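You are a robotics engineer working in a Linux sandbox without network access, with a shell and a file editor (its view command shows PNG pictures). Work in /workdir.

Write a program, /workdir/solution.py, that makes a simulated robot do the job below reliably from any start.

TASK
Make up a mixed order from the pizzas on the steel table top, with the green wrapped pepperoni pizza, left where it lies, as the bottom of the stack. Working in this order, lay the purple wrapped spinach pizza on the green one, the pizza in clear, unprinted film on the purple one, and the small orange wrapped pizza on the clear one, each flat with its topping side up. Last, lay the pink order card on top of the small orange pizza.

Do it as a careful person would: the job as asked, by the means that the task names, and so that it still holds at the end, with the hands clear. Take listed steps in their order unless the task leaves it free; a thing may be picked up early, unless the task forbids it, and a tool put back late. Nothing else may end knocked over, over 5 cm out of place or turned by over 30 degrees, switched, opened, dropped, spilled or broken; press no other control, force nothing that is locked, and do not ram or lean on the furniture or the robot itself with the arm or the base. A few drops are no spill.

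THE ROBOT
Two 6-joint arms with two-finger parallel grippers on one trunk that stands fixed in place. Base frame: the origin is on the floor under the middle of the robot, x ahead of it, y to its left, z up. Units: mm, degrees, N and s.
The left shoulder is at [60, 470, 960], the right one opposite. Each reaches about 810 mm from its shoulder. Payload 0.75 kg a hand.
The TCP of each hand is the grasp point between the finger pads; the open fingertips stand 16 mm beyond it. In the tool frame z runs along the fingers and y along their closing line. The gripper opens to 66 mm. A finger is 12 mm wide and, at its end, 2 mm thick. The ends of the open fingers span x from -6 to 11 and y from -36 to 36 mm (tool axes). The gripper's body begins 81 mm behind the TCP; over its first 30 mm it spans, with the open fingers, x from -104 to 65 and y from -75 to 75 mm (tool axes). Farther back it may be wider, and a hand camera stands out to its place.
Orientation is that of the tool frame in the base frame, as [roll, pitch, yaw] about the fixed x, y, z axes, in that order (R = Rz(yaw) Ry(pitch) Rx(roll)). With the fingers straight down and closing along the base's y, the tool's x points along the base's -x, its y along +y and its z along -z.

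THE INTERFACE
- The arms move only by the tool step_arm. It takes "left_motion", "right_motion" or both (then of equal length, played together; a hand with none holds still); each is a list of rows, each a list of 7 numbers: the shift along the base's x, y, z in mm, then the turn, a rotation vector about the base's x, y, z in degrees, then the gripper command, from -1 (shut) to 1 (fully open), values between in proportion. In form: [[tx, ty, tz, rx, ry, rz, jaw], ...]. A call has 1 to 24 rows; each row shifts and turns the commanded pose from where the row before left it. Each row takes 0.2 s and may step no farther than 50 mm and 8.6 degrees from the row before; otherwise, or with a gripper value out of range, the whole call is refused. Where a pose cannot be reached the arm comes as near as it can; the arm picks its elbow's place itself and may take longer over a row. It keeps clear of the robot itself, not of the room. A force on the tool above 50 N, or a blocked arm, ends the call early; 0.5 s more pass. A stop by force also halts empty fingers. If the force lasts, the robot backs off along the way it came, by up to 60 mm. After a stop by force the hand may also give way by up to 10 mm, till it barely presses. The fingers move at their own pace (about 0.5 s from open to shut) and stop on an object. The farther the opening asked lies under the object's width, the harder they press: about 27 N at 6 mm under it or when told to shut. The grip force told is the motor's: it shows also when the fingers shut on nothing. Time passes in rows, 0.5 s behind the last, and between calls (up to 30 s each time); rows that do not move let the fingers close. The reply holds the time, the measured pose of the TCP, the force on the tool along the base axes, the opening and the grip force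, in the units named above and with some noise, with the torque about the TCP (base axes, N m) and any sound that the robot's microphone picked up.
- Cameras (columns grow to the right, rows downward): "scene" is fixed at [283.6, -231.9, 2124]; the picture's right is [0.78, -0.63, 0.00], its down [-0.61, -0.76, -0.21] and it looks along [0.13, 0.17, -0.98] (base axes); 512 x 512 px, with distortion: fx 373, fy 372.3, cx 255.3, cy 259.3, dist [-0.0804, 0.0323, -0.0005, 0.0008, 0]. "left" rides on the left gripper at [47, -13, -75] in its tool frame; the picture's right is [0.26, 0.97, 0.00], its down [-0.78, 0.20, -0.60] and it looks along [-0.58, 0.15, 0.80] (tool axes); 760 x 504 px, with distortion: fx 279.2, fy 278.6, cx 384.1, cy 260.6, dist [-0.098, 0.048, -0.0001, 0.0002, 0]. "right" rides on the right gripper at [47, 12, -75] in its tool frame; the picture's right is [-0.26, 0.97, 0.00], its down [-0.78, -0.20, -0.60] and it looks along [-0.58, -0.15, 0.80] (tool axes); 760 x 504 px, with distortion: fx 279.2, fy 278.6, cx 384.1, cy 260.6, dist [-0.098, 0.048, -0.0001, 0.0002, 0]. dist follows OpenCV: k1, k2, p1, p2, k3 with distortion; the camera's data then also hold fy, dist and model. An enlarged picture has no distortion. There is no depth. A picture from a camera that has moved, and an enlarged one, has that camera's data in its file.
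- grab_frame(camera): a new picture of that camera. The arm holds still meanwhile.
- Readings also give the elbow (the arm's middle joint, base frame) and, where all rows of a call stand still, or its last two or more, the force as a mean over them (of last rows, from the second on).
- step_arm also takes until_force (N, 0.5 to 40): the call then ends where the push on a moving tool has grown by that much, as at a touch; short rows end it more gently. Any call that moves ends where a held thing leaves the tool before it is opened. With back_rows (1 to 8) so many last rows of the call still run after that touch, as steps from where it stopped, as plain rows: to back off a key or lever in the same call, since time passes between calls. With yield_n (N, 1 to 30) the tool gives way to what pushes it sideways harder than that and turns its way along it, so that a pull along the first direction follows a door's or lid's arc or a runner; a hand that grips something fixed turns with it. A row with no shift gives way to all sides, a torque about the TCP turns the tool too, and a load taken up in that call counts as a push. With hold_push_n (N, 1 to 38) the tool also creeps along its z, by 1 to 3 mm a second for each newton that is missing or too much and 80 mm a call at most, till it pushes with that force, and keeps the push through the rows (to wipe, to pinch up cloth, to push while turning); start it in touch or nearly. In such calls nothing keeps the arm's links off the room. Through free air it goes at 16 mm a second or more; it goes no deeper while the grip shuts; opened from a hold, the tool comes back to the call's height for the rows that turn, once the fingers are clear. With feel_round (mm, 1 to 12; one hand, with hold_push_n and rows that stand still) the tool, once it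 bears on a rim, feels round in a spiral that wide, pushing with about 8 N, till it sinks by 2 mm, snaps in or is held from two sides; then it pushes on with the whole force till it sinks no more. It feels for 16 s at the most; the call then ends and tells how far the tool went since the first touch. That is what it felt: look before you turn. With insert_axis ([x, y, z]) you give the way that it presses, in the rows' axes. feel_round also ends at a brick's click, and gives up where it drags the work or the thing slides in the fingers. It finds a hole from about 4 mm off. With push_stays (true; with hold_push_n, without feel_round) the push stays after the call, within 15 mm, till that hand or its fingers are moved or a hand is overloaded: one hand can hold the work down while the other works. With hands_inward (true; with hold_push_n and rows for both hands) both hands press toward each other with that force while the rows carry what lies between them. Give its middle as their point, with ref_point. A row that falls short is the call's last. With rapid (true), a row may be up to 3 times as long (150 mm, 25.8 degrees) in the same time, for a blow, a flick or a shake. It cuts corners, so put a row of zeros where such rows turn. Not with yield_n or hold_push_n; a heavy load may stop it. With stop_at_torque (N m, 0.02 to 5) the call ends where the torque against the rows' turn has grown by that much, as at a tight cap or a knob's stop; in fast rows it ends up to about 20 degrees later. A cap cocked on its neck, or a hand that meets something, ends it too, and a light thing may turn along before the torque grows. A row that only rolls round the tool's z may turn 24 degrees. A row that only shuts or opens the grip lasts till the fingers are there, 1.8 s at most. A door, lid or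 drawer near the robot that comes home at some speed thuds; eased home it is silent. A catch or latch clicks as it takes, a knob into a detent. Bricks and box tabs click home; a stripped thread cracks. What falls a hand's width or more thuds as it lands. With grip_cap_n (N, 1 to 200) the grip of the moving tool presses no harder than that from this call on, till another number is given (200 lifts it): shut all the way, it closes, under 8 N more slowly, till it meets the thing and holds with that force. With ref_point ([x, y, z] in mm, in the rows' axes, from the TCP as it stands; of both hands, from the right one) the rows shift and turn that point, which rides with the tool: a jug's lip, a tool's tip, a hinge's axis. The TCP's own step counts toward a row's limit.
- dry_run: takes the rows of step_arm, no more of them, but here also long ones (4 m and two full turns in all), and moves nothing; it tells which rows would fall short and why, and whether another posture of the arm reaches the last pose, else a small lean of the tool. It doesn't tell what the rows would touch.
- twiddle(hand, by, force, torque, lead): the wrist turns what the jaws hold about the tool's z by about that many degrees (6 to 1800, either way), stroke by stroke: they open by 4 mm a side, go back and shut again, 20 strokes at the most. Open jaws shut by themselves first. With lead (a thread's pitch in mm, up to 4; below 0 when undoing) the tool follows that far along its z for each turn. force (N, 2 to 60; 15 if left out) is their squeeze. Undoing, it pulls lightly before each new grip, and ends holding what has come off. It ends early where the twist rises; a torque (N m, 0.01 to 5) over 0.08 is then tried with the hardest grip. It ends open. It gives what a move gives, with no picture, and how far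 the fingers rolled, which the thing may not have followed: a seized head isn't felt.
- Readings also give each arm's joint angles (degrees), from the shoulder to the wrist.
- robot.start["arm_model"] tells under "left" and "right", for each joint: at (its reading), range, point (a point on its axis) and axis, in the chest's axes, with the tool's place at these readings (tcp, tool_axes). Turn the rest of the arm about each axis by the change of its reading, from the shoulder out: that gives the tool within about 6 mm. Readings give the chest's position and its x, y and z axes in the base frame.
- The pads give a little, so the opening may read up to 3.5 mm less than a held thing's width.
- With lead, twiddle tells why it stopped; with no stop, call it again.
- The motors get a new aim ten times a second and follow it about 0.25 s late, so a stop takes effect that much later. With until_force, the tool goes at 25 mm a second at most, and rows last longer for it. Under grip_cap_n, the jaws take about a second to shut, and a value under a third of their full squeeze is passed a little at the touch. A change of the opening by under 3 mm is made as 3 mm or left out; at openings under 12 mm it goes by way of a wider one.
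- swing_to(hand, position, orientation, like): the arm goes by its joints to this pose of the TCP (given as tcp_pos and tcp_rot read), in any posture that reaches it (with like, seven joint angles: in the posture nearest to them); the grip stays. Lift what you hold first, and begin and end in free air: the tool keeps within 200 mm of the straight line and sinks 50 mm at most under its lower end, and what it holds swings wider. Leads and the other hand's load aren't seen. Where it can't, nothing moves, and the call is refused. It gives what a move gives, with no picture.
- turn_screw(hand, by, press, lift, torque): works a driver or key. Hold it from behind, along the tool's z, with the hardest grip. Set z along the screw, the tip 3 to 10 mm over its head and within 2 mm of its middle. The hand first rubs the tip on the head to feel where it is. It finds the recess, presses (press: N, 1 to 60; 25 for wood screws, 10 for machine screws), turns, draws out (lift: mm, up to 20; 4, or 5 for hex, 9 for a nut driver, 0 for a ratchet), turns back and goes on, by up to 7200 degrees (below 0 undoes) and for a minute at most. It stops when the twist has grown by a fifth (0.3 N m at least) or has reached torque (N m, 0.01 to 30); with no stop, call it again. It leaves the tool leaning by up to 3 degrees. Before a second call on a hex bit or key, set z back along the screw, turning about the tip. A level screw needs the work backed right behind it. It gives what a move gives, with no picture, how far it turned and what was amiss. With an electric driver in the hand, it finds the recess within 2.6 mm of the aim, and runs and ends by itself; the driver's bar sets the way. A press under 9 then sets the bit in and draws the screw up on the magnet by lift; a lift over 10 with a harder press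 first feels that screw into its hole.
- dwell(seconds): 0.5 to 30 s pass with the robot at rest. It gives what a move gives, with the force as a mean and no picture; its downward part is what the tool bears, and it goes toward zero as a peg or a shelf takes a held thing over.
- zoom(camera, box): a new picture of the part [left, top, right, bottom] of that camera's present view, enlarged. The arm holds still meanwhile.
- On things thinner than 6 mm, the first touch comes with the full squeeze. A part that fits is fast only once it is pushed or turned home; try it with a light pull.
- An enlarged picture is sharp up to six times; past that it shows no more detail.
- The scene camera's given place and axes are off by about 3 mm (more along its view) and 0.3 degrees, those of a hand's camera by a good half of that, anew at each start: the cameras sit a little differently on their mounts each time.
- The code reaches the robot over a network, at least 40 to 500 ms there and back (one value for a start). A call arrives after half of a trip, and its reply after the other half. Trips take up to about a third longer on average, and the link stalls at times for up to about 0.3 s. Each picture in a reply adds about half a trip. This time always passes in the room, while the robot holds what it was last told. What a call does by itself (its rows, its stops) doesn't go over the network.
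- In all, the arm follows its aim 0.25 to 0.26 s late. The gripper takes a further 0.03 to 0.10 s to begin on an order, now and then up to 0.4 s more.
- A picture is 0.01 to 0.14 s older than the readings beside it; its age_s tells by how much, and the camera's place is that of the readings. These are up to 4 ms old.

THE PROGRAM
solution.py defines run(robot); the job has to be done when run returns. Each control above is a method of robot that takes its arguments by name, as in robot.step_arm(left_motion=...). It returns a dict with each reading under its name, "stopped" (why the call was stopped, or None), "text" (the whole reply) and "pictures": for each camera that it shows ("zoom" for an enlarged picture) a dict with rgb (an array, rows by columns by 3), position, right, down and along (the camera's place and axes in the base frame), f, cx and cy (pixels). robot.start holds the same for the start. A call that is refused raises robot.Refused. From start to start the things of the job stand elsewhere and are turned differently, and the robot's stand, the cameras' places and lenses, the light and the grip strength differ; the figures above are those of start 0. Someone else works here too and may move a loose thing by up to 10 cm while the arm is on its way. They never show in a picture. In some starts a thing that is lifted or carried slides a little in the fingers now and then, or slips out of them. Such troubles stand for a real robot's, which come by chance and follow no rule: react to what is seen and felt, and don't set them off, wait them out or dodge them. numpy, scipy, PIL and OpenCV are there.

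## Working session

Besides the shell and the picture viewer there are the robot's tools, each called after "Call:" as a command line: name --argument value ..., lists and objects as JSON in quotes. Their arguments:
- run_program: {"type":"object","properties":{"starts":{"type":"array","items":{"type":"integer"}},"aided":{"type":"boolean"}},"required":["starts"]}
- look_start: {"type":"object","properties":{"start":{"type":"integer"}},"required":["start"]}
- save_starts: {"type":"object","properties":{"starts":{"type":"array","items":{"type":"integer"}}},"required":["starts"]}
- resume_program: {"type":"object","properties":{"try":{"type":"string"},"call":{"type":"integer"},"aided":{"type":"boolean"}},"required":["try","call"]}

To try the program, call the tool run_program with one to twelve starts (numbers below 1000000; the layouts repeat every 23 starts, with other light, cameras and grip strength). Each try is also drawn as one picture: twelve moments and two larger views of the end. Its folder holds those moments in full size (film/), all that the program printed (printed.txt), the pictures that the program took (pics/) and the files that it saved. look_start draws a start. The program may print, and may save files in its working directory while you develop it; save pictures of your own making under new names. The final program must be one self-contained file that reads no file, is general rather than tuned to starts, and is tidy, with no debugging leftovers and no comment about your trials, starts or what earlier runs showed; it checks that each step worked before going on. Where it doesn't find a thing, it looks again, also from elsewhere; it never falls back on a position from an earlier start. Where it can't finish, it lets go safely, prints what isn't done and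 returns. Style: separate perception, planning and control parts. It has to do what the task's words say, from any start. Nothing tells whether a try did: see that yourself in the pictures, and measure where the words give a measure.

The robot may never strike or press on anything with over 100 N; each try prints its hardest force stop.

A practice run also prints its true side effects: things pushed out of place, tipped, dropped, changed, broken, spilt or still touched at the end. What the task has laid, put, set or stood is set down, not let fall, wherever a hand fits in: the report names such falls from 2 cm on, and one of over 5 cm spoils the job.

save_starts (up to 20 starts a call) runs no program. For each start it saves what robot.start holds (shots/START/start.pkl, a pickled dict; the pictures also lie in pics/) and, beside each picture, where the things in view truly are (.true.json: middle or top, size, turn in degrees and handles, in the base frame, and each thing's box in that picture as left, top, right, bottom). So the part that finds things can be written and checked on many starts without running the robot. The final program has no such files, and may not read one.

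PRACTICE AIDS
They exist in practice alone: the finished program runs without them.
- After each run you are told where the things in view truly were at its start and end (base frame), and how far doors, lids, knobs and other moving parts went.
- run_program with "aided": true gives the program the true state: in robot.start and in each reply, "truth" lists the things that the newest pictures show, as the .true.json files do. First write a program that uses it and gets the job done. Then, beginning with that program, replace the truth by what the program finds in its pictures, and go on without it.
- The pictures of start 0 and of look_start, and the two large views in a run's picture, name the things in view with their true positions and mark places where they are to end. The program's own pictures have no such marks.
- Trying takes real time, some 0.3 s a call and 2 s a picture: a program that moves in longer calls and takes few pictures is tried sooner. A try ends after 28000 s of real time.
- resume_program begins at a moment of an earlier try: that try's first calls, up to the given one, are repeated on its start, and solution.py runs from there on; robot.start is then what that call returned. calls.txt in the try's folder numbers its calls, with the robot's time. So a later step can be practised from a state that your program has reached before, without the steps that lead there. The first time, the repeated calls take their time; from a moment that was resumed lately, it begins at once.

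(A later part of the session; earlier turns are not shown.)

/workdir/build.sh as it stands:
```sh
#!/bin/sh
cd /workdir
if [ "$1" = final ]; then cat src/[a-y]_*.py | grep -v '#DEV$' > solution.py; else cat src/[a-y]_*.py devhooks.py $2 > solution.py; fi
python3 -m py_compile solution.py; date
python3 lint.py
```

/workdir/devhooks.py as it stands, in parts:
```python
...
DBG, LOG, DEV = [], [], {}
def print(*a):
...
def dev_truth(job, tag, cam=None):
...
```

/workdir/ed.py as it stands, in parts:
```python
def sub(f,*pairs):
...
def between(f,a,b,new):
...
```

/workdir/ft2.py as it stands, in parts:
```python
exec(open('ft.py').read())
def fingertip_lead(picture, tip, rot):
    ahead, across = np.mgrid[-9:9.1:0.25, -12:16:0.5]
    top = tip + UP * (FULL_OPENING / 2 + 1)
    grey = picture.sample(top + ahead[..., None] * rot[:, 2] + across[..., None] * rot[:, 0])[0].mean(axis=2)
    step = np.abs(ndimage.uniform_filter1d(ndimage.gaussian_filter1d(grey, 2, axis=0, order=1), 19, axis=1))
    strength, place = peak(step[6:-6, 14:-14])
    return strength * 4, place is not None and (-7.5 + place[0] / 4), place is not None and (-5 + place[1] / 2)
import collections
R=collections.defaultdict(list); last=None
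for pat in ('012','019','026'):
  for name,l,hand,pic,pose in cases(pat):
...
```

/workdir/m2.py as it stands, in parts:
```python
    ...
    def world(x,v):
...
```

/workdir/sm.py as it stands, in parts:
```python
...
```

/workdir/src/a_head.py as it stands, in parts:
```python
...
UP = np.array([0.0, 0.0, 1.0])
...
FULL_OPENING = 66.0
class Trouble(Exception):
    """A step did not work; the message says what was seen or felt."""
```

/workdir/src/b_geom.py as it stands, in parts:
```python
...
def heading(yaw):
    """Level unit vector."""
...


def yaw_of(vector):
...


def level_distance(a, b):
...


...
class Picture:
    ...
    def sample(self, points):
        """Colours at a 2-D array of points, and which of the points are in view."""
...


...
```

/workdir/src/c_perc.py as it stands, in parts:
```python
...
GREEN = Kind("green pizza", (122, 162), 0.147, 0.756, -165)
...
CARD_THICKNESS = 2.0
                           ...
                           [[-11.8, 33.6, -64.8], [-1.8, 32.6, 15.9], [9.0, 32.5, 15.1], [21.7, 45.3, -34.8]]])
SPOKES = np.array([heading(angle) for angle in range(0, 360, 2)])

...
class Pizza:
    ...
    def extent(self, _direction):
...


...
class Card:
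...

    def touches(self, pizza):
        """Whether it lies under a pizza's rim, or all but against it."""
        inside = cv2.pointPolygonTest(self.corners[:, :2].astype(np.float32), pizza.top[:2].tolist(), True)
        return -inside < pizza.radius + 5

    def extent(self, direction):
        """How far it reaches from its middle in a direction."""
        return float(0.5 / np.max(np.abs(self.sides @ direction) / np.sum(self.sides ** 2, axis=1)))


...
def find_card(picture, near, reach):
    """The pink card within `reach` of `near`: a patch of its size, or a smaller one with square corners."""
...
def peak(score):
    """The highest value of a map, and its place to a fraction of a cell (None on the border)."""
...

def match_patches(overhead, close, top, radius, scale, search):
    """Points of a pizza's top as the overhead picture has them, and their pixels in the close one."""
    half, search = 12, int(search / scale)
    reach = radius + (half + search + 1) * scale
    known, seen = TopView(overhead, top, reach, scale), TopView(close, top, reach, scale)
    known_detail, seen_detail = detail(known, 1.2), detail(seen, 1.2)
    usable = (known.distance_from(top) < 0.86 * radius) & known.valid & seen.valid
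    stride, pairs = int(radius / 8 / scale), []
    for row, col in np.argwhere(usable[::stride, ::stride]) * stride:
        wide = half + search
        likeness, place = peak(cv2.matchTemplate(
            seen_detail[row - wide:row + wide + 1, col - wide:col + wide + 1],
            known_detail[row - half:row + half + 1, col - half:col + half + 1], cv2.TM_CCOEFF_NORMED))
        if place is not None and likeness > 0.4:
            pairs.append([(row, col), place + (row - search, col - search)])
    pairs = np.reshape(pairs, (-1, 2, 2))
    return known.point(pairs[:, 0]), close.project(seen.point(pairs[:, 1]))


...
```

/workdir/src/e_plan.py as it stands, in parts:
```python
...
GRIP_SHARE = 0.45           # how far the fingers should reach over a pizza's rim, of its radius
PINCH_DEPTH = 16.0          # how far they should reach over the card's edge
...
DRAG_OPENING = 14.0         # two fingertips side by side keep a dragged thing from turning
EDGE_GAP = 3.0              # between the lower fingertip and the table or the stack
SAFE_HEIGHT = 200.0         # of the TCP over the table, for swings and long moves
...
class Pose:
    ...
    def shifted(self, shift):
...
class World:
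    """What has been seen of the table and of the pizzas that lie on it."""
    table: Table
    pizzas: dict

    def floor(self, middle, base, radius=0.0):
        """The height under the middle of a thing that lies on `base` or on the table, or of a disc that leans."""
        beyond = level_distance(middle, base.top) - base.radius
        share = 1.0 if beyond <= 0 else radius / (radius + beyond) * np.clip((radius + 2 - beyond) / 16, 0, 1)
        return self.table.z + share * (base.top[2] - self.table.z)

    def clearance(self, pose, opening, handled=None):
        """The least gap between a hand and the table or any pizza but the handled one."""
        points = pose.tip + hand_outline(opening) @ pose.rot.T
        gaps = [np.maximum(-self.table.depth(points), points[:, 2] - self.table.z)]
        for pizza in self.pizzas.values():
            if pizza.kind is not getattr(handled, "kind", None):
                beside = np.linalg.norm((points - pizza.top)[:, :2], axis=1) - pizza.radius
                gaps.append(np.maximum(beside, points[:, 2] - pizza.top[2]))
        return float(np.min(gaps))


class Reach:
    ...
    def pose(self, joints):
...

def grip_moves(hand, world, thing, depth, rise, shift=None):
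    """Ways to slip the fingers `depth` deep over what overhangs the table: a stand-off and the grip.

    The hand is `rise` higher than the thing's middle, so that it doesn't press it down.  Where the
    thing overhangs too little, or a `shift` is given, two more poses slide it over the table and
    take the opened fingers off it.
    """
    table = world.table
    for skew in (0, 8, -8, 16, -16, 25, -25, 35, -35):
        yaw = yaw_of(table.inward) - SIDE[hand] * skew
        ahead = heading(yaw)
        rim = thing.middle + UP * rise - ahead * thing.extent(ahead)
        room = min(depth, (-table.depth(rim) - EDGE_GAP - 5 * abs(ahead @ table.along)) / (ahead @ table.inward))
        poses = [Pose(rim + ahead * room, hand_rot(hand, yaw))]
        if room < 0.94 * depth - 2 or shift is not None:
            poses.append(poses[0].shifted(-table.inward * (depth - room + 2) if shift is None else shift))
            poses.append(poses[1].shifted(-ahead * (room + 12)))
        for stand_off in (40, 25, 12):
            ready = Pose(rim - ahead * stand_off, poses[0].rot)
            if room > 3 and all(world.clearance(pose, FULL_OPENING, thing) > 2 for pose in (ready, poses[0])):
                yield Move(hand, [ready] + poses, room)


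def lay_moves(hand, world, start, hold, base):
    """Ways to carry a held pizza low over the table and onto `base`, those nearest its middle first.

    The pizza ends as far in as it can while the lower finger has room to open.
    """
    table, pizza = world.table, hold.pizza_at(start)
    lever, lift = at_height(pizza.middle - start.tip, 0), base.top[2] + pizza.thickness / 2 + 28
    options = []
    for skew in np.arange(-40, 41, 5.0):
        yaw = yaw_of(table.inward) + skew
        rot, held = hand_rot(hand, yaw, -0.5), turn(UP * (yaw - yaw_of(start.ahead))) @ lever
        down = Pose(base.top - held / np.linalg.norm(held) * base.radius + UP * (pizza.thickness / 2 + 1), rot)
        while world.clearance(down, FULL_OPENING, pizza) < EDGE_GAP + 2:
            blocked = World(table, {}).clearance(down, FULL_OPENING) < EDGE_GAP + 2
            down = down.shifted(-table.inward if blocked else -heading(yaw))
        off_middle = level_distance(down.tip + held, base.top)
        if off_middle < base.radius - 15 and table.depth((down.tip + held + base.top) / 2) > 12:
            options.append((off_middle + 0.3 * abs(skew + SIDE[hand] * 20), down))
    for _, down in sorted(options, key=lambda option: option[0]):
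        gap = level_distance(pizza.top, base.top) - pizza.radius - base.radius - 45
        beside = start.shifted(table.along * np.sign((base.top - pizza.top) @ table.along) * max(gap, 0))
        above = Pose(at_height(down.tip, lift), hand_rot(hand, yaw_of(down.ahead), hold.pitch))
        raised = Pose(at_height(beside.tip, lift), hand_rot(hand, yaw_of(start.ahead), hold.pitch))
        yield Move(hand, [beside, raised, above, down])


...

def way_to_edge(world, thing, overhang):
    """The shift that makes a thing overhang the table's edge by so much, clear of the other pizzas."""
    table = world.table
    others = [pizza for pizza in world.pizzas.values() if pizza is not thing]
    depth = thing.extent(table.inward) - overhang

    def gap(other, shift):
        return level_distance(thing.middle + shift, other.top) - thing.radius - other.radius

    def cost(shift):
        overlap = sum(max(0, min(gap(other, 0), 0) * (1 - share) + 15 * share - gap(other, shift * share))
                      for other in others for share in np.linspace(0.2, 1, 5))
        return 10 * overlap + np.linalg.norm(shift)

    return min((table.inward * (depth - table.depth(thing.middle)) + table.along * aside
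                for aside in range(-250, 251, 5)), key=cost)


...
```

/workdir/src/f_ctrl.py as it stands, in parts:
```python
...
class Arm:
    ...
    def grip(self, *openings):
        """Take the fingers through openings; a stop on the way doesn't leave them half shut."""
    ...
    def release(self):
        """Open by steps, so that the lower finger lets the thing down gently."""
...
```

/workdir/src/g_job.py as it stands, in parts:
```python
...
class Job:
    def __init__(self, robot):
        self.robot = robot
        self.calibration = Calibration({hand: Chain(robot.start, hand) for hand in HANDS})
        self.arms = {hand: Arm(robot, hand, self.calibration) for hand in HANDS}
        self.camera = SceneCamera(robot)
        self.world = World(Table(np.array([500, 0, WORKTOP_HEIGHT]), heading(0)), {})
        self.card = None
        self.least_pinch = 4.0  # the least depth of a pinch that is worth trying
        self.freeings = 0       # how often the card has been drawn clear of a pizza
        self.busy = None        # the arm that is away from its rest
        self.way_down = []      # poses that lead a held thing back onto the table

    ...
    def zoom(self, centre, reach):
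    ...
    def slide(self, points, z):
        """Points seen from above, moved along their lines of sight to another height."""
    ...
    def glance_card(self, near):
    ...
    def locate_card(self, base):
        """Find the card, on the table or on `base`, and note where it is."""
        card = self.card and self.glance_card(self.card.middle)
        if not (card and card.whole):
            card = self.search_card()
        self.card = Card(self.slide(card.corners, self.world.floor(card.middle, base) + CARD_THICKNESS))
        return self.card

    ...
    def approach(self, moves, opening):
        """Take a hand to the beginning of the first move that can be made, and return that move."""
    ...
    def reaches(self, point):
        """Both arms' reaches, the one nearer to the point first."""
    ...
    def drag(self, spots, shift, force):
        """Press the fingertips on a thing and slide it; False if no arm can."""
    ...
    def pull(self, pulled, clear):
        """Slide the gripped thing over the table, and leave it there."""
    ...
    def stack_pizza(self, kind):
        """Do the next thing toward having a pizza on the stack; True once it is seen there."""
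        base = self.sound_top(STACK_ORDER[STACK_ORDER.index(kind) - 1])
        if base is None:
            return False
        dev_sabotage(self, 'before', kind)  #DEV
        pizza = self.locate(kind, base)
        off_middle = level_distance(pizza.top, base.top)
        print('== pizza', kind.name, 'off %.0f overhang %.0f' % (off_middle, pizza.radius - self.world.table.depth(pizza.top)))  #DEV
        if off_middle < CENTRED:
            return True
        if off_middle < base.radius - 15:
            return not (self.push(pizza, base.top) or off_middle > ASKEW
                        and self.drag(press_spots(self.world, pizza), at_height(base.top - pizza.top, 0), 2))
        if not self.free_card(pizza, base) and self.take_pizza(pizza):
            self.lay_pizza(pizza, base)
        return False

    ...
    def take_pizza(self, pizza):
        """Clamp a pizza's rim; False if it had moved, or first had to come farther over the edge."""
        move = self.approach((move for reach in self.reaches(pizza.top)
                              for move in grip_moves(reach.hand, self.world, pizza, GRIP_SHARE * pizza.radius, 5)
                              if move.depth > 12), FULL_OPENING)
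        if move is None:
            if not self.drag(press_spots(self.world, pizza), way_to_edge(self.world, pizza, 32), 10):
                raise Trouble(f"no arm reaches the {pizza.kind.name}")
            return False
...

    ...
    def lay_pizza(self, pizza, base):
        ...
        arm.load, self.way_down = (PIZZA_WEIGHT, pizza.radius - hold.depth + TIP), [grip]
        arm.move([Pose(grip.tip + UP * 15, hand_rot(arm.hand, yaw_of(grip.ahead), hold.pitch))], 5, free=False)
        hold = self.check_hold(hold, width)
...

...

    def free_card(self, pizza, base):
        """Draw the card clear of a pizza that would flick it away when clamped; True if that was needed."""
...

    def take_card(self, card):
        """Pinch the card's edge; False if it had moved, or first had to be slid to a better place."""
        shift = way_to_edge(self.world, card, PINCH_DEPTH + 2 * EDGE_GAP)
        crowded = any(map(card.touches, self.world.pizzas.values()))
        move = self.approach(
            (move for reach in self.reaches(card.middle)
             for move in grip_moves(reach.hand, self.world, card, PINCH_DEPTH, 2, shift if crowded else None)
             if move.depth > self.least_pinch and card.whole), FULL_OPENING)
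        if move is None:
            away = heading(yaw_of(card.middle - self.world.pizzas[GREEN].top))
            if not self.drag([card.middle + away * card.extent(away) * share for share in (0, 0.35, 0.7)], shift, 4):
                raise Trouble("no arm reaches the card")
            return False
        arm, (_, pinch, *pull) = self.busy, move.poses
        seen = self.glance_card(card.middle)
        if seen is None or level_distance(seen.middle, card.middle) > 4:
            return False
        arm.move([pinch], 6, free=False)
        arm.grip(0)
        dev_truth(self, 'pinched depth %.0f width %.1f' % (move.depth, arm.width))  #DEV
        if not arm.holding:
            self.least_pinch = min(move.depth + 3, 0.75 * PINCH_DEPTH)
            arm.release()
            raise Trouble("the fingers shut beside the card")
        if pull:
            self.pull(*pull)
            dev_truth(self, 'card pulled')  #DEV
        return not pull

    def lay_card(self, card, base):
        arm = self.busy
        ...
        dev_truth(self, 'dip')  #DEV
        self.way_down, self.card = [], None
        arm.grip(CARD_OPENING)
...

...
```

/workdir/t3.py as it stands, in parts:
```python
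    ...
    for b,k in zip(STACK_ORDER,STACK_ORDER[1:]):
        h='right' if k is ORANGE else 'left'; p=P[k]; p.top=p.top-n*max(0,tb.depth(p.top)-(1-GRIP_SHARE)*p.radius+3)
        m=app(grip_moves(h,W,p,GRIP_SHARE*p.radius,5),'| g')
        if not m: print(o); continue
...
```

```bash
cd /workdir && python3 - <<'E'
from ed import *
between('c_perc.py','    def touches(self, pizza):','    def extent(self, direction):','')
sub('c_perc.py','''def match_patches(''','''def fingertip_lead(picture, tip, rot):
    """How much farther ahead than at `tip` the upper of the open, level fingers is seen to end."""
    ahead, across = np.mgrid[-3.5:7.1:0.25, -12:16:0.5]
    points = tip + UP * (FULL_OPENING / 2 + 1) + ahead[..., None] * rot[:, 2] + across[..., None] * rot[:, 0]
    slope = 4 * ndimage.gaussian_filter1d(picture.sample(points)[0].mean(axis=2), 2, axis=0, order=1)
    strength, place = peak(np.abs(ndimage.uniform_filter1d(slope, 19, axis=1))[6:-6, 14:-14])
    return ahead[6, 0] + place[0] / 4 if place is not None and strength > 8 else USUAL_LEAD


def match_patches(''',
'''SPOKES = ''','''USUAL_LEAD = 2.0            # how far the fingertips may stand beyond their reckoned place
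SPOKES = ''')
sub('e_plan.py','''def grip_moves(hand, world, thing, depth, rise, shift=None):''','''def grip_moves(hand, world, thing, depth, rise, gap):''',
'''    The hand is `rise` higher than the thing's middle, so that it doesn't press it down.  Where the
    thing overhangs too little, or a `shift` is given, two more poses slide it over the table and
    take the opened fingers off it.
''','''    The hand is `rise` higher than the thing's middle, so that it presses neither that nor anything
    tucked under it onto the table, and the fingertips stay `gap` off the edge.  Where the thing
    overhangs too little, two more poses draw it farther out and take the opened fingers off it.
''',
'''        if room < 0.94 * depth - 2 or shift is not None:
            poses.append(poses[0].shifted(-table.inward * (depth - room + 2) if shift is None else shift))
''','''        if room < 0.94 * depth - 2:
            poses.append(poses[0].shifted(-table.inward * (depth - room + 2)))
''',
'''(-table.depth(rim) - EDGE_GAP - 5''','''(-table.depth(rim) - gap - 5''',
'''EDGE_GAP = 3.0              # between the lower fingertip and the table or the stack''','''EDGE_GAP = 7.0              # between the lower fingertip and the table or the stack''',
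'''pizza) < EDGE_GAP + 2:''','''pizza) < EDGE_GAP:''',
'''FULL_OPENING) < EDGE_GAP + 2''','''FULL_OPENING) < EDGE_GAP''',
'''    """What has been seen of the table and of the pizzas that lie on it."""
    table: Table
    pizzas: dict
''','''    """What has been seen of the table and of the things that lie on it."""
    table: Table
    pizzas: dict
    card: Card = None
''')
between('e_plan.py','def way_to_edge(','    return min((table.inward * (depth','''def way_to_edge(world, thing, overhang):
    """The shift that makes a thing overhang the table's edge by so much, clear of the other things."""
    table = world.table
    others = [other for other in (*world.pizzas.values(), world.card) if other and other is not thing]
    depth = thing.extent(table.inward) - overhang

    def gap(other, shift):
        return level_distance(thing.middle + shift, other.middle) - thing.radius - other.radius

    def cost(shift):
        return np.linalg.norm(shift) + sum(
            other.radius / 14 * max(0, min(gap(other, 0), 0) * (1 - share) + 15 * share - gap(other, shift * share))
            for other in others for share in np.linspace(0.2, 1, 5))

''')
between('g_job.py','    def free_card(','    def lay_card(','''    def take_card(self, card):
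        """Pinch the card's edge; False if it had moved, or first had to come farther over the edge."""
        move = self.approach((move for reach in self.reaches(card.middle)
                              for move in grip_moves(reach.hand, self.world, card, PINCH_DEPTH, 2, EDGE_GAP / 2)
                              if move.depth > self.least_pinch and card.whole), FULL_OPENING)
        if move is None:
            shift = way_to_edge(self.world, card, PINCH_DEPTH + EDGE_GAP)
            away = heading(yaw_of(card.middle - self.world.pizzas[GREEN].top))
            if not self.drag([card.middle + away * card.extent(away) * share for share in (0, 0.35, 0.7)], shift, 4):
                raise Trouble("no arm reaches the card")
            return False
        arm, picture = self.busy, self.zoom(card.middle, 130)
        seen = find_card(picture, card.middle, 50)
        if seen is None or level_distance(seen.middle, card.middle) > 4:
            return False
        lead = arm.pose.ahead * fingertip_lead(picture, arm.pose.tip, arm.pose.rot)
        print('lead %.1f' % (lead @ arm.pose.ahead))  #DEV
        pinch, *pull = (pose.shifted(-lead) for pose in move.poses[1:])
        arm.move([pinch], 6, free=False)
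        arm.grip(0)
        dev_truth(self, 'pinched depth %.0f width %.1f' % (move.depth, arm.width))  #DEV
        if not arm.holding:
            self.least_pinch = min(move.depth + 3, 0.75 * PINCH_DEPTH)
            arm.release()
            raise Trouble("the fingers shut beside the card")
        if pull:
            self.pull(*pull)
        return not pull

''')
sub('g_job.py','not self.free_card(pizza, base) and ','',
'''        self.card = None
        self.least_pinch = 4.0  # the least depth of a pinch that is worth trying
        self.freeings = 0       # how often the card has been drawn clear of a pizza
''','''        self.least_pinch = 4.5  # the least depth of a pinch on the card that is worth trying
''',
'''        move = self.approach((move for reach in self.reaches(pizza.top)
                              for move in grip_moves(reach.hand, self.world, pizza, GRIP_SHARE * pizza.radius, 5)
''','''        depth = GRIP_SHARE * pizza.radius
        move = self.approach((move for reach in self.reaches(pizza.top)
                              for move in grip_moves(reach.hand, self.world, pizza, depth, 12, EDGE_GAP)
''',
'grip.tip + UP * 15,','grip.tip + UP * 8,',
'way_to_edge(self.world, pizza, 32)','way_to_edge(self.world, pizza, 35)',
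'''        card = self.card and self.glance_card(self.card.middle)''','''        card = self.world.card and self.glance_card(self.world.card.middle)''',
'''        self.card = Card(self.slide(card.corners, self.world.floor(card.middle, base) + CARD_THICKNESS))
        return self.card''','''        self.world.card = Card(self.slide(card.corners, self.world.floor(card.middle, base) + CARD_THICKNESS))
        return self.world.card''',
'self.way_down, self.card = [], None','self.way_down, self.world.card = [], None')
E
grep -n 'self\.card' src/*.py; sed -i 's/p.radius,5)/p.radius,12,7)/; s/c,16,2)/c,16,2,3.5)/; s/p.radius+3)/p.radius+9)/' t1.py t3.py; ./build.sh; (python3 t3.py "[(7,0,0),(7,25,50)]" & python3 t3.py "[(0,-20,0),(0,-20,40),(0,-20,-50),(6,-20,0)]" & python3 t3.py "[(18,-20,30),(19,-20,-20)]"; wait) 2>&1 | sed 's/vl0.*restr0S\? | gl/gl/'
```

```text
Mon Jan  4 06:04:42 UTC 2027
18 -20 30: gl0S lay0 -17 pushl0 | gl1S lay0 -17 pushl0 | gr0 lay0 23 pushr0 restr0 | dragr0S gr0S card 0 [ 50.  37.  46. 150. -58. -48.] 1s
19 -20 -20: gl0S lay0 -20 pushl0 | gl15S lay0 -20 pushl0 | gr5S lay0 20 pushr0 restr0 | dragr0S gr0S card 1 [ 43.  20.  74. 138. -58. -26.] 3s
7 0 0: gl0 lay0 -21 pushl0 | gl0 lay0 -21 pushl0 | gr0 lay0 19 pushr0 restr0 | dragr0S gr0S card 8 [ 42.  38.  48. 148. -56. -45.] 2s
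7 25 50: gl0 lay0 -21 pushl0 | gl0 lay0 -21 pushl0 | gr0 lay0 19 pushr0 restr0 | dragr0S gr0S card 14 [ 41.  41.  42. 158. -53. -60.] 3s
0 -20 0: gl0 lay0 -23 pushl0 | gl5S lay0 -23 pushl0 | gr6S lay0 17 pushr0 restr0 | dragr0S gr2S card 0 [ 48.  17.  82. 142. -46. -36.] 2s
0 -20 40: gl0 lay0 -23 pushl0 | gl3S lay0 -23 pushl0 | gr1 lay0 17 pushr0 restr0 | dragr0S gr5S card 0 [ 51.  20.  77. 143. -47. -37.] 2s
0 -20 -50: gl0 lay0 -23 pushl0 | gl10S lay0 -23 pushl0 | gr12S lay0 17 pushr0 restr0 | dragr0S gr0S card 0 [ 44.  12.  89. 140. -45. -33.] 1s
6 -20 0: gl0 lay0 -24 pushl0 | gl3S lay0 -24 pushl0 | gr6S lay0 16 pushr0 restr0 | dragr0S gr1S card 0 [ 46.  17.  82. 142. -46. -35.] 1s
```

Call:
run_program --starts '[32,77,85,48,23,39,13,19,37,35,52,47]' --aided true

```text
start 32: the program ran to its end; ended at 357 s after 319 calls; force stops 0; side effects: none; picture: runs/028_start32/film.png
truly, at the start (base frame, mm): wrapped pizza middle [685.0, 213.0, 912.0], turned 174.0 degrees; wrapped pizza middle [659.0, -69.0, 912.0], turned 174.0 degrees; clear-wrapped pizza middle [724.0, 520.0, 909.0], turned 170.0 degrees; small wrapped pizza middle [615.0, -355.0, 913.0], turned 174.0 degrees; order card middle [559.0, -513.0, 903.0], turned -96.0 degrees
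truly, at the end (base frame, mm): wrapped pizza middle [663.0, -70.0, 931.0], turned 155.0 degrees; wrapped pizza middle [660.0, -70.0, 912.0], turned 174.0 degrees; clear-wrapped pizza middle [661.0, -70.0, 949.0], turned 148.0 degrees; small wrapped pizza middle [660.0, -72.0, 966.0], turned -164.0 degrees; order card middle [665.0, -70.0, 977.0], turned -81.0 degrees; piece of crust middle [655.0, -649.0, 912.0]; scrap tub middle [653.0, -683.0, 942.0], turned -96.0 degrees; piece of crust middle [649.0, -716.0, 911.0]
Trouble: the fingers shut beside the card

start 77: the program ran to its end; ended at 410 s after 349 calls; force stops 0; side effects: order card is still touched; picture: runs/028_start77/film.png
truly, at the start (base frame, mm): wrapped pizza middle [621.0, 159.0, 905.0], turned -179.0 degrees; wrapped pizza middle [625.0, -146.0, 905.0], turned -179.0 degrees; clear-wrapped pizza middle [566.0, 458.0, 903.0], turned -179.0 degrees; small wrapped pizza middle [624.0, -446.0, 907.0], turned -179.0 degrees; order card middle [573.0, -602.0, 896.0], turned -89.0 degrees
truly, at the end (base frame, mm): wrapped pizza middle [624.0, -145.0, 927.0], turned 162.0 degrees; wrapped pizza middle [625.0, -146.0, 905.0], turned -179.0 degrees; clear-wrapped pizza middle [621.0, -141.0, 946.0], turned 171.0 degrees; small wrapped pizza middle [622.0, -142.0, 964.0], turned -160.0 degrees; order card middle [355.0, -517.0, 1141.0], turned -100.0 degrees; piece of crust middle [685.0, -727.0, 905.0]; scrap tub middle [686.0, -760.0, 935.0], turned -89.0 degrees
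Trouble: the fingers shut beside the card
Trouble: the card isn't to be seen
Trouble: the card isn't to be seen
Trouble: the card isn't to be seen
Stopped, as the card isn't to be seen. Not done: lay the order card on the orange pizza.

start 85: the program ran to its end; ended at 370 s after 302 calls; force stops 0; side effects: none; picture: runs/028_start85/film.png
truly, at the start (base frame, mm): wrapped pizza middle [657.0, 239.0, 919.0], turned 179.0 degrees; wrapped pizza middle [649.0, -36.0, 919.0], turned 179.0 degrees; clear-wrapped pizza middle [665.0, 575.0, 916.0], turned 93.0 degrees; small wrapped pizza middle [633.0, -333.0, 920.0], turned 179.0 degrees; order card middle [590.0, -495.0, 911.0], turned -91.0 degrees
truly, at the end (base frame, mm): wrapped pizza middle [650.0, -34.0, 938.0], turned 161.0 degrees; wrapped pizza middle [650.0, -37.0, 919.0], turned 179.0 degrees; clear-wrapped pizza middle [650.0, -32.0, 955.0], turned 74.0 degrees; small wrapped pizza middle [648.0, -34.0, 972.0], turned -163.0 degrees; order card middle [655.0, -34.0, 983.0], turned -70.0 degrees; piece of crust middle [697.0, -624.0, 919.0]; scrap tub middle [697.0, -657.0, 949.0], turned -91.0 degrees; piece of crust middle [697.0, -690.0, 918.0]

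start 48: the program ran to its end; ended at 333 s after 303 calls; force stops 0; side effects: none; picture: runs/028_start48/film.png
truly, at the start (base frame, mm): wrapped pizza middle [625.0, 167.0, 905.0], turned 176.0 degrees; wrapped pizza middle [600.0, -107.0, 905.0], turned 176.0 degrees; clear-wrapped pizza middle [657.0, 479.0, 903.0], turned 78.0 degrees; small wrapped pizza middle [568.0, -403.0, 906.0], turned 176.0 degrees; order card middle [515.0, -561.0, 897.0], turned -94.0 degrees
truly, at the end (base frame, mm): wrapped pizza middle [599.0, -105.0, 925.0], turned 156.0 degrees; wrapped pizza middle [600.0, -107.0, 905.0], turned 176.0 degrees; clear-wrapped pizza middle [595.0, -101.0, 942.0], turned 62.0 degrees; small wrapped pizza middle [597.0, -100.0, 959.0], turned -165.0 degrees; order card middle [604.0, -97.0, 970.0], turned -81.0 degrees; piece of crust middle [614.0, -696.0, 905.0]; scrap tub middle [612.0, -730.0, 935.0], turned -94.0 degrees; piece of crust middle [610.0, -763.0, 905.0]

start 23: the program ran to its end; ended at 312 s after 284 calls; force stops 0; side effects: none; picture: runs/028_start23/film.png
truly, at the start (base frame, mm): wrapped pizza middle [595.0, 200.0, 907.0], turned 177.0 degrees; wrapped pizza middle [580.0, -104.0, 907.0], turned 177.0 degrees; clear-wrapped pizza middle [559.0, 502.0, 905.0], turned 177.0 degrees; small wrapped pizza middle [560.0, -404.0, 909.0], turned 177.0 degrees; order card middle [500.0, -556.0, 898.0], turned -93.0 degrees
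truly, at the end (base frame, mm): wrapped pizza middle [582.0, -105.0, 929.0], turned 158.0 degrees; wrapped pizza middle [580.0, -104.0, 907.0], turned 177.0 degrees; clear-wrapped pizza middle [577.0, -102.0, 948.0], turned 166.0 degrees; small wrapped pizza middle [576.0, -101.0, 967.0], turned -154.0 degrees; order card middle [580.0, -98.0, 979.0], turned -79.0 degrees; piece of crust middle [604.0, -687.0, 907.0]; scrap tub middle [602.0, -721.0, 937.0], turned -93.0 degrees; piece of crust middle [601.0, -754.0, 906.0]

start 39: the program ran to its end; ended at 419 s after 304 calls; force stops 0; side effects: none; picture: runs/028_start39/film.png
truly, at the start (base frame, mm): wrapped pizza middle [657.0, 239.0, 919.0], turned 179.0 degrees; wrapped pizza middle [649.0, -36.0, 919.0], turned 179.0 degrees; clear-wrapped pizza middle [665.0, 575.0, 916.0], turned 93.0 degrees; small wrapped pizza middle [633.0, -334.0, 920.0], turned 179.0 degrees; order card middle [590.0, -495.0, 911.0], turned -91.0 degrees
truly, at the end (base frame, mm): wrapped pizza middle [649.0, -35.0, 938.0], turned 160.0 degrees; wrapped pizza middle [649.0, -36.0, 919.0], turned 179.0 degrees; clear-wrapped pizza middle [650.0, -32.0, 955.0], turned 74.0 degrees; small wrapped pizza middle [651.0, -35.0, 972.0], turned -163.0 degrees; order card middle [635.0, -38.0, 983.0], turned -79.0 degrees; piece of crust middle [697.0, -624.0, 919.0]; scrap tub middle [697.0, -657.0, 949.0], turned -91.0 degrees; piece of crust middle [697.0, -690.0, 918.0]

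start 13: the program ran to its end; ended at 383 s after 299 calls; force stops 0; side effects: none; picture: runs/028_start13/film.png
truly, at the start (base frame, mm): wrapped pizza middle [632.0, 116.0, 903.0], turned -178.0 degrees; wrapped pizza middle [646.0, -167.0, 903.0], turned -178.0 degrees; clear-wrapped pizza middle [575.0, 439.0, 901.0], turned -178.0 degrees; small wrapped pizza middle [643.0, -456.0, 904.0], turned -178.0 degrees; order card middle [610.0, -620.0, 895.0], turned -88.0 degrees
truly, at the end (base frame, mm): wrapped pizza middle [646.0, -165.0, 923.0], turned 158.0 degrees; wrapped pizza middle [646.0, -167.0, 903.0], turned -178.0 degrees; clear-wrapped pizza middle [645.0, -162.0, 940.0], turned 164.0 degrees; small wrapped pizza middle [644.0, -163.0, 958.0], turned -157.0 degrees; order card middle [620.0, -163.0, 969.0], turned -84.0 degrees; piece of crust middle [724.0, -742.0, 903.0]
Trouble: the fingers shut beside the card

start 19: the program ran to its end; ended at 326 s after 287 calls; force stops 0; side effects: none; picture: runs/028_start19/film.png
truly, at the start (base frame, mm): wrapped pizza middle [622.0, 141.0, 920.0], turned -89.0 degrees; wrapped pizza middle [620.0, -161.0, 920.0], turned 90.0 degrees; clear-wrapped pizza middle [532.0, 486.0, 917.0], turned -16.0 degrees; small wrapped pizza middle [594.0, -475.0, 921.0], turned -180.0 degrees; order card middle [542.0, -630.0, 911.0], turned -90.0 degrees
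truly, at the end (base frame, mm): wrapped pizza middle [620.0, -159.0, 942.0], turned -109.0 degrees; wrapped pizza middle [620.0, -161.0, 920.0], turned 90.0 degrees; clear-wrapped pizza middle [617.0, -157.0, 961.0], turned -21.0 degrees; small wrapped pizza middle [617.0, -158.0, 981.0], turned -159.0 degrees; order card middle [623.0, -156.0, 993.0], turned -84.0 degrees; piece of crust middle [653.0, -756.0, 919.0]; scrap tub middle [654.0, -789.0, 949.0], turned -90.0 degrees

start 37: the program ran to its end; ended at 366 s after 306 calls; force stops 0; side effects: none; picture: runs/028_start37/film.png
truly, at the start (base frame, mm): wrapped pizza middle [651.0, 182.0, 915.0], turned -100.0 degrees; wrapped pizza middle [613.0, -146.0, 915.0], turned 175.0 degrees; clear-wrapped pizza middle [689.0, 462.0, 913.0], turned -167.0 degrees; small wrapped pizza middle [572.0, -432.0, 916.0], turned 175.0 degrees; order card middle [517.0, -591.0, 907.0], turned -95.0 degrees
truly, at the end (base frame, mm): wrapped pizza middle [609.0, -146.0, 935.0], turned -120.0 degrees; wrapped pizza middle [613.0, -146.0, 915.0], turned 175.0 degrees; clear-wrapped pizza middle [607.0, -146.0, 952.0], turned 172.0 degrees; small wrapped pizza middle [606.0, -146.0, 969.0], turned -165.0 degrees; order card middle [608.0, -141.0, 980.0], turned -86.0 degrees; piece of crust middle [615.0, -726.0, 915.0]; scrap tub middle [612.0, -760.0, 945.0], turned -95.0 degrees; piece of crust middle [610.0, -793.0, 915.0]

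start 35: the program ran to its end; ended at 424 s after 303 calls; force stops 0; side effects: none; picture: runs/028_start35/film.png
truly, at the start (base frame, mm): wrapped pizza middle [602.0, 173.0, 909.0], turned -86.0 degrees; wrapped pizza middle [598.0, -125.0, 909.0], turned -180.0 degrees; clear-wrapped pizza middle [609.0, 480.0, 907.0], turned -98.0 degrees; small wrapped pizza middle [590.0, -422.0, 910.0], turned -180.0 degrees; order card middle [550.0, -585.0, 901.0], turned -90.0 degrees
truly, at the end (base frame, mm): wrapped pizza middle [598.0, -123.0, 929.0], turned -105.0 degrees; wrapped pizza middle [601.0, -126.0, 909.0], turned -179.0 degrees; clear-wrapped pizza middle [591.0, -122.0, 946.0], turned -108.0 degrees; small wrapped pizza middle [594.0, -122.0, 963.0], turned -163.0 degrees; order card middle [600.0, -121.0, 974.0], turned -83.0 degrees; piece of crust middle [660.0, -711.0, 909.0]; scrap tub middle [661.0, -745.0, 939.0], turned -90.0 degrees; piece of crust middle [661.0, -778.0, 909.0]

start 52: the program ran to its end; ended at 361 s after 285 calls; force stops 0; side effects: none; picture: runs/028_start52/film.png
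truly, at the start (base frame, mm): wrapped pizza middle [615.0, 185.0, 904.0], turned 176.0 degrees; wrapped pizza middle [592.0, -119.0, 904.0], turned 176.0 degrees; clear-wrapped pizza middle [585.0, 488.0, 902.0], turned 176.0 degrees; small wrapped pizza middle [566.0, -418.0, 905.0], turned 176.0 degrees; order card middle [503.0, -569.0, 895.0], turned -94.0 degrees
truly, at the end (base frame, mm): wrapped pizza middle [594.0, -119.0, 925.0], turned 157.0 degrees; wrapped pizza middle [592.0, -119.0, 904.0], turned 176.0 degrees; clear-wrapped pizza middle [597.0, -120.0, 944.0], turned 159.0 degrees; small wrapped pizza middle [596.0, -120.0, 963.0], turned -165.0 degrees; order card middle [608.0, -118.0, 975.0], turned -82.0 degrees; piece of crust middle [603.0, -703.0, 904.0]; scrap tub middle [601.0, -736.0, 934.0], turned -94.0 degrees; piece of crust middle [599.0, -770.0, 903.0]

start 47: the program ran to its end; ended at 327 s after 287 calls; force stops 0; side effects: none; picture: runs/028_start47/film.png
truly, at the start (base frame, mm): wrapped pizza middle [636.0, 156.0, 904.0], turned -178.0 degrees; wrapped pizza middle [635.0, -154.0, 904.0], turned -178.0 degrees; clear-wrapped pizza middle [553.0, 537.0, 902.0], turned -54.0 degrees; small wrapped pizza middle [633.0, -449.0, 906.0], turned -178.0 degrees; order card middle [581.0, -615.0, 895.0], turned -88.0 degrees
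truly, at the end (base frame, mm): wrapped pizza middle [631.0, -151.0, 927.0], turned 161.0 degrees; wrapped pizza middle [635.0, -154.0, 904.0], turned -178.0 degrees; clear-wrapped pizza middle [631.0, -148.0, 946.0], turned -46.0 degrees; small wrapped pizza middle [630.0, -149.0, 966.0], turned -157.0 degrees; order card middle [634.0, -142.0, 978.0], turned -86.0 degrees; piece of crust middle [701.0, -728.0, 903.0]; scrap tub middle [702.0, -762.0, 933.0], turned -88.0 degrees
```

```bash
cd /workdir && python3 sm.py 028 && for s in 32 77 13; do echo "== $s"; grep -n "lead\|pinch\|card\|Trouble\|trouble" runs/028_start$s/dev.txt | tail -30; done
```

```text
028_start13: P284/54 g47 P287/71 g61 [t1] [t2] P67 P2 | C609/94 g59 [t2] [t2] [t2] C70 C3 | O294/48 g41 O294/62 g52 [t3] [t2] O79 O0 | K460/9.9 g6 <Trouble: the fingers shut beside the card> K460/7.8 K460/20.2 g16 K23 | F 32.5
028_start19: P301/37 g30 P307/75 g68 [t2] [t2] P74 P1 | C651/121 g66 [t2] [t2] [t2] C79 C4 | O318/47 g40 O317/70 g58 [t2] [t2] O88 O1 | K478/9.5 g5 K480/23.8 g16 K7 | F 33.2
028_start23: P304/59 g52 P308/76 g66 [t2] [t2] P74 P1 | C606/105 g65 [t2] [t2] [t3] C76 C4 | O303/46 g39 O307/67 g57 [t1] [t1] O85 O1 | K461/10.4 g7 K462/23.1 g16 K6 | F 32.8
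028_start32: P284/53 g46 P285/72 g61 [t3] [t2] P68 P1 | C591/42 g35 C592/69 g59 [t2] [t2] [t2] C73 C1 | O290/48 g41 O293/63 g53 [t2] [t2] O81 O2 | K454/9.8 g6 <Trouble: the fingers shut beside the card> K454/8.5 K455/20.2 g16 K5 | F 32.9
028_start35: P298/49 g42 P301/69 g60 [t4 dw1.2] [t3 dw1.2] P68 P2 | C603/37 g30 C605/68 g58 [t3 dw0.9] [t4 dw1.2 s-17,1] [t3 dw1.4 s-3,4] C65 C7 | O301/46 g39 O303/62 g52 [t2] [t2] O76 O3 | K467/9.5 g6 K467/21.9 g16 K6 | F 23.6
028_start37: P330/42 g35 P333/70 g60 [t1] [t1] [t1] P67 P5 | C614/27 g20 C611/69 g59 [t1] [t1] [t1] C70 C3 | O288/47 g40 O290/64 g52 [t1] [t1] O74 O1 | K454/10.3 g7 K456/21.7 g16 K5 | F 20.0
028_start39: P275/51 g44 P275/71 g60 [t3] [t3] P67 P1 | C611/47 g40 C611/67 g58 [t3] [t2] [t3] C70 C2 | O302/46 g39 O303/63 g51 [t2] [t2] O78 O3 | K465/9.6 g6 K469/23.2 g16 K15 | F 20.8
028_start47: P310/42 g35 P314/77 g68 [t3 dw0.8] [t4 dw1.0] P74 P6 | C691/106 g66 [t4 dw1.1] [t4 dw1.1 s-28,-5] [t4 dw1.1 s-5,1] C77 C3 | O302/49 g42 O303/70 g59 [t3 dw0.5 s3,2] [t4 dw1.0 s1,7] O80 O1 | K472/15.2 g12 K470/21.3 g16 K8 | F 26.3
028_start48: P275/50 g43 P279/74 g60 [t3 dw0.9] [t4 dw1.1] P69 P3 | C587/40 g33 C586/71 g58 [t3 dw0.8] [t3 dw0.8 s-6,-2] [t3 dw1.2 s-2,4] C66 C5 | O303/46 g39 O306/62 g51 [t2] [t1] O77 O3 | K470/10.1 g6 K471/23.0 g16 K7 | F 26.3
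028_start52: P305/56 g49 P305/78 g65 [t3 dw1.1] [t3 dw1.3 s-0,7] P66 P1 | C606/102 g64 [t4 dw1.1] [t4 dw1.1 s-4,0] [t2 dw1.1] C76 C3 | O299/44 g37 O300/68 g56 [t1 dw0.2] [t5 dw1.1 s0,9] O82 O1 | K458/10.8 g7 K460/23.3 g16 K11 | F 28.6
028_start77: P305/57 g50 P307/76 g66 [t2] [t2] P73 P2 | C606/103 g64 [t2] [t2] [t2 dw0.6] C75 C6 | O307/44 g37 O309/69 g57 [t3] [t3] O83 O2 | K464/11.0 g7 <Trouble: the fingers shut beside the card> <Trouble: the card isn't to be seen> <Trouble: the card isn't to be seen> <Trouble: the card isn't to be seen> <Stopped, as the card isn't to be seen. Not done: lay the ord> F 30.1
028_start85: P275/51 g44 P275/72 g60 [t2] [t1 s1,-4] P70 P2 | C608/46 g39 C606/70 g58 [t3] [t3] [t3] C71 C2 | O303/46 g39 O303/61 g51 [t2] [t2] O78 O2 | K467/10.6 g7 K469/21.7 g16 K7 | F 31.5
== 32
52:seen card [ 556.9 -517.9  900.6]  (array([1., 1.]), 0.88) ('err', [-2.1, -4.9, -2.4], 63.5, 'tilt', 1)
161:seen card [ 557.4 -515.8  902.6]  (array([1., 1.]), 1.0) ('err', [-1.6, -2.8, -0.4], 63.5, 'tilt', 0)
162:== card off 454 overhang 9.8
164:lead 3.2
166:pinched depth 6 width 0.3 [ 522.2 -513.   904.2] [('order', [560.0, -513.0, 908.0], -96.0, 9)]
167:Trouble: the fingers shut beside the card
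168:trouble [ 522.  -513.5  903.3] [('wrapp', [663.0, -70.0, 931.0], 155.0, 0), ('wrapp', [660.0, -70.0, 912.0], 174.0, 0), ('clear', [661.0, -70.0, 949.0], 148.0, 0), ('small', [660.0, -72.0, 966.0], -164.0, 0), ('order', [560.0, -513.0, 903.0], -96.0, 0), ('piece', [655.0, -649.0, 912.0], None, None), ('scrap', [653.0, -683.0, 942.0], -96.0, 0), ('piece', [649.0, -716.0, 911.0], None, None)]
184:seen card [ 558.7 -515.8  902.6]  (array([1., 1.]), 1.0) ('err', [-1.3, -2.8, -0.4], 63.5, 'tilt', 0)
185:== card off 454 overhang 8.5
195:seen card [ 547.  -513.8  902.6]  (array([1., 1.]), 1.0) ('err', [-2.0, -2.8, -0.4], 63.5, 'tilt', 0)
196:== card off 455 overhang 20.2
198:lead 3.0
200:pinched depth 16 width 1.2 [ 523.2 -512.4  904.4] [('order', [549.0, -512.0, 903.0], -96.0, 0)]
202:seen card [ 546.  -514.3  922.6]  (array([1., 1.]), 0.97) ('err', [-2.0, -3.3, -0.4], 63.5, 'tilt', 0)
211:seen card [ 661.1 -102.9  900.6]  (array([1.1, 1.1]), 0.99) ('err', [-3.9, -32.9, -76.4], 63.5, 'tilt', 0)
212:== card off 5 overhang -36.8
213:Done: lay the order card on the orange pizza.
== 77
49:seen card [ 571.5 -611.8  891.7]  (array([0.9, 1. ]), 0.82) ('err', [-1.5, -9.8, -4.3], 63.5, 'tilt', 1)
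149:seen card [ 571.4 -605.3  893.7]  (array([1., 1.]), 1.0) ('err', [-1.6, -3.3, -2.3], 63.5, 'tilt', 0)
150:== card off 464 overhang 11.0
152:lead 3.9
154:pinched depth 7 width 0.0 [ 536.1 -606.3  894. ] [('order', [494.0, -597.0, 914.0], -84.0, 24)]
155:Trouble: the fingers shut beside the card
156:trouble [ 536.5 -606.6  894.5] [('wrapp', [624.0, -145.0, 927.0], 162.0, 0), ('wrapp', [625.0, -146.0, 905.0], -179.0, 0), ('clear', [621.0, -141.0, 946.0], 171.0, 0), ('small', [622.0, -142.0, 964.0], -160.0, 0), ('order', [495.0, -598.0, 948.0], -84.0, 24), ('piece', [685.0, -727.0, 905.0], None, None), ('scrap', [686.0, -760.0, 935.0], -89.0, 0), ('piece', [686.0, -794.0, 904.0], None, None)]
172:seen nothing [('card', array([1., 1.]), 1.0, array([181., 124., 155.])), 1.2, ('share', 0.99)]
187:Trouble: the card isn't to be seen
188:trouble [0. 0. 0.] [('wrapp', [624.0, -145.0, 927.0], 162.0, 0), ('wrapp', [625.0, -146.0, 905.0], -179.0, 0), ('clear', [621.0, -141.0, 946.0], 171.0, 0), ('small', [622.0, -142.0, 964.0], -160.0, 0), ('order', [355.0, -516.0, 1141.0], -99.0, 24), ('piece', [685.0, -727.0, 905.0], None, None), ('scrap', [686.0, -760.0, 935.0], -89.0, 0)]
206:Trouble: the card isn't to be seen
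207:trouble [0. 0. 0.] [('wrapp', [624.0, -145.0, 927.0], 162.0, 0), ('wrapp', [625.0, -146.0, 905.0], -179.0, 0), ('clear', [621.0, -141.0, 946.0], 171.0, 0), ('small', [622.0, -142.0, 964.0], -160.0, 0), ('order', [356.0, -518.0, 1141.0], -100.0, 24), ('piece', [685.0, -727.0, 905.0], None, None), ('scrap', [686.0, -760.0, 935.0], -89.0, 0)]
223:Trouble: the card isn't to be seen
224:trouble [0. 0. 0.] [('wrapp', [624.0, -145.0, 927.0], 162.0, 0), ('wrapp', [625.0, -146.0, 905.0], -179.0, 0), ('clear', [621.0, -141.0, 946.0], 171.0, 0), ('small', [622.0, -142.0, 964.0], -160.0, 0), ('order', [355.0, -517.0, 1141.0], -100.0, 24), ('piece', [685.0, -727.0, 905.0], None, None), ('scrap', [686.0, -760.0, 935.0], -89.0, 0)]
225:Stopped, as the card isn't to be seen. Not done: lay the order card on the orange pizza.
== 13
48:seen card [ 605.1 -622.7  893.1]  (array([1., 1.]), 0.92) ('err', [-4.9, -2.7, -1.9], 63.5, 'tilt', 1)
148:seen card [ 605.3 -621.9  895.1]  (array([1., 1.]), 1.0) ('err', [-4.7, -1.9, 1.1], 63.5, 'tilt', 0)
149:== card off 460 overhang 9.9
151:lead 2.0
153:pinched depth 6 width 0.0 [ 571.6 -623.5  895. ] [('order', [611.0, -620.0, 900.0], -88.0, 11)]
154:Trouble: the fingers shut beside the card
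155:trouble [ 571.6 -623.5  895. ] [('wrapp', [646.0, -165.0, 923.0], 158.0, 0), ('wrapp', [646.0, -167.0, 903.0], -178.0, 0), ('clear', [645.0, -162.0, 940.0], 164.0, 0), ('small', [645.0, -162.0, 958.0], -157.0, 0), ('order', [612.0, -620.0, 894.0], -88.0, 0), ('piece', [724.0, -742.0, 903.0], None, None), ('scrap', [726.0, -775.0, 933.0], -88.0, 0), ('piece', [728.0, -809.0, 903.0], None, None)]
171:seen card [ 607.4 -622.   895.1]  (array([1., 1.]), 1.0) ('err', [-4.6, -2.0, 1.1], 63.5, 'tilt', 0)
172:== card off 460 overhang 7.8
183:seen card [ 595.1 -621.2  895.1]  (array([1., 1.]), 1.0) ('err', [-3.9, -1.2, 1.1], 63.5, 'tilt', 0)
184:== card off 460 overhang 20.2
186:lead 1.5
188:pinched depth 16 width 1.2 [ 573.3 -623.5  895.5] [('order', [602.0, -620.0, 894.0], -87.0, 0)]
190:seen card [ 596.1 -619.1  915.1]  (array([1., 1.]), 0.98) ('err', [-4.9, -2.1, 0.1], 63.5, 'tilt', 1)
199:seen card [ 616.5 -158.8  893.1]  (array([1.1, 1.1]), 0.99) ('err', [-3.5, 4.2, -75.9], 63.5, 'tilt', 0)
200:== card off 23 overhang -16.2
201:Done: lay the order card on the orange pizza.
```

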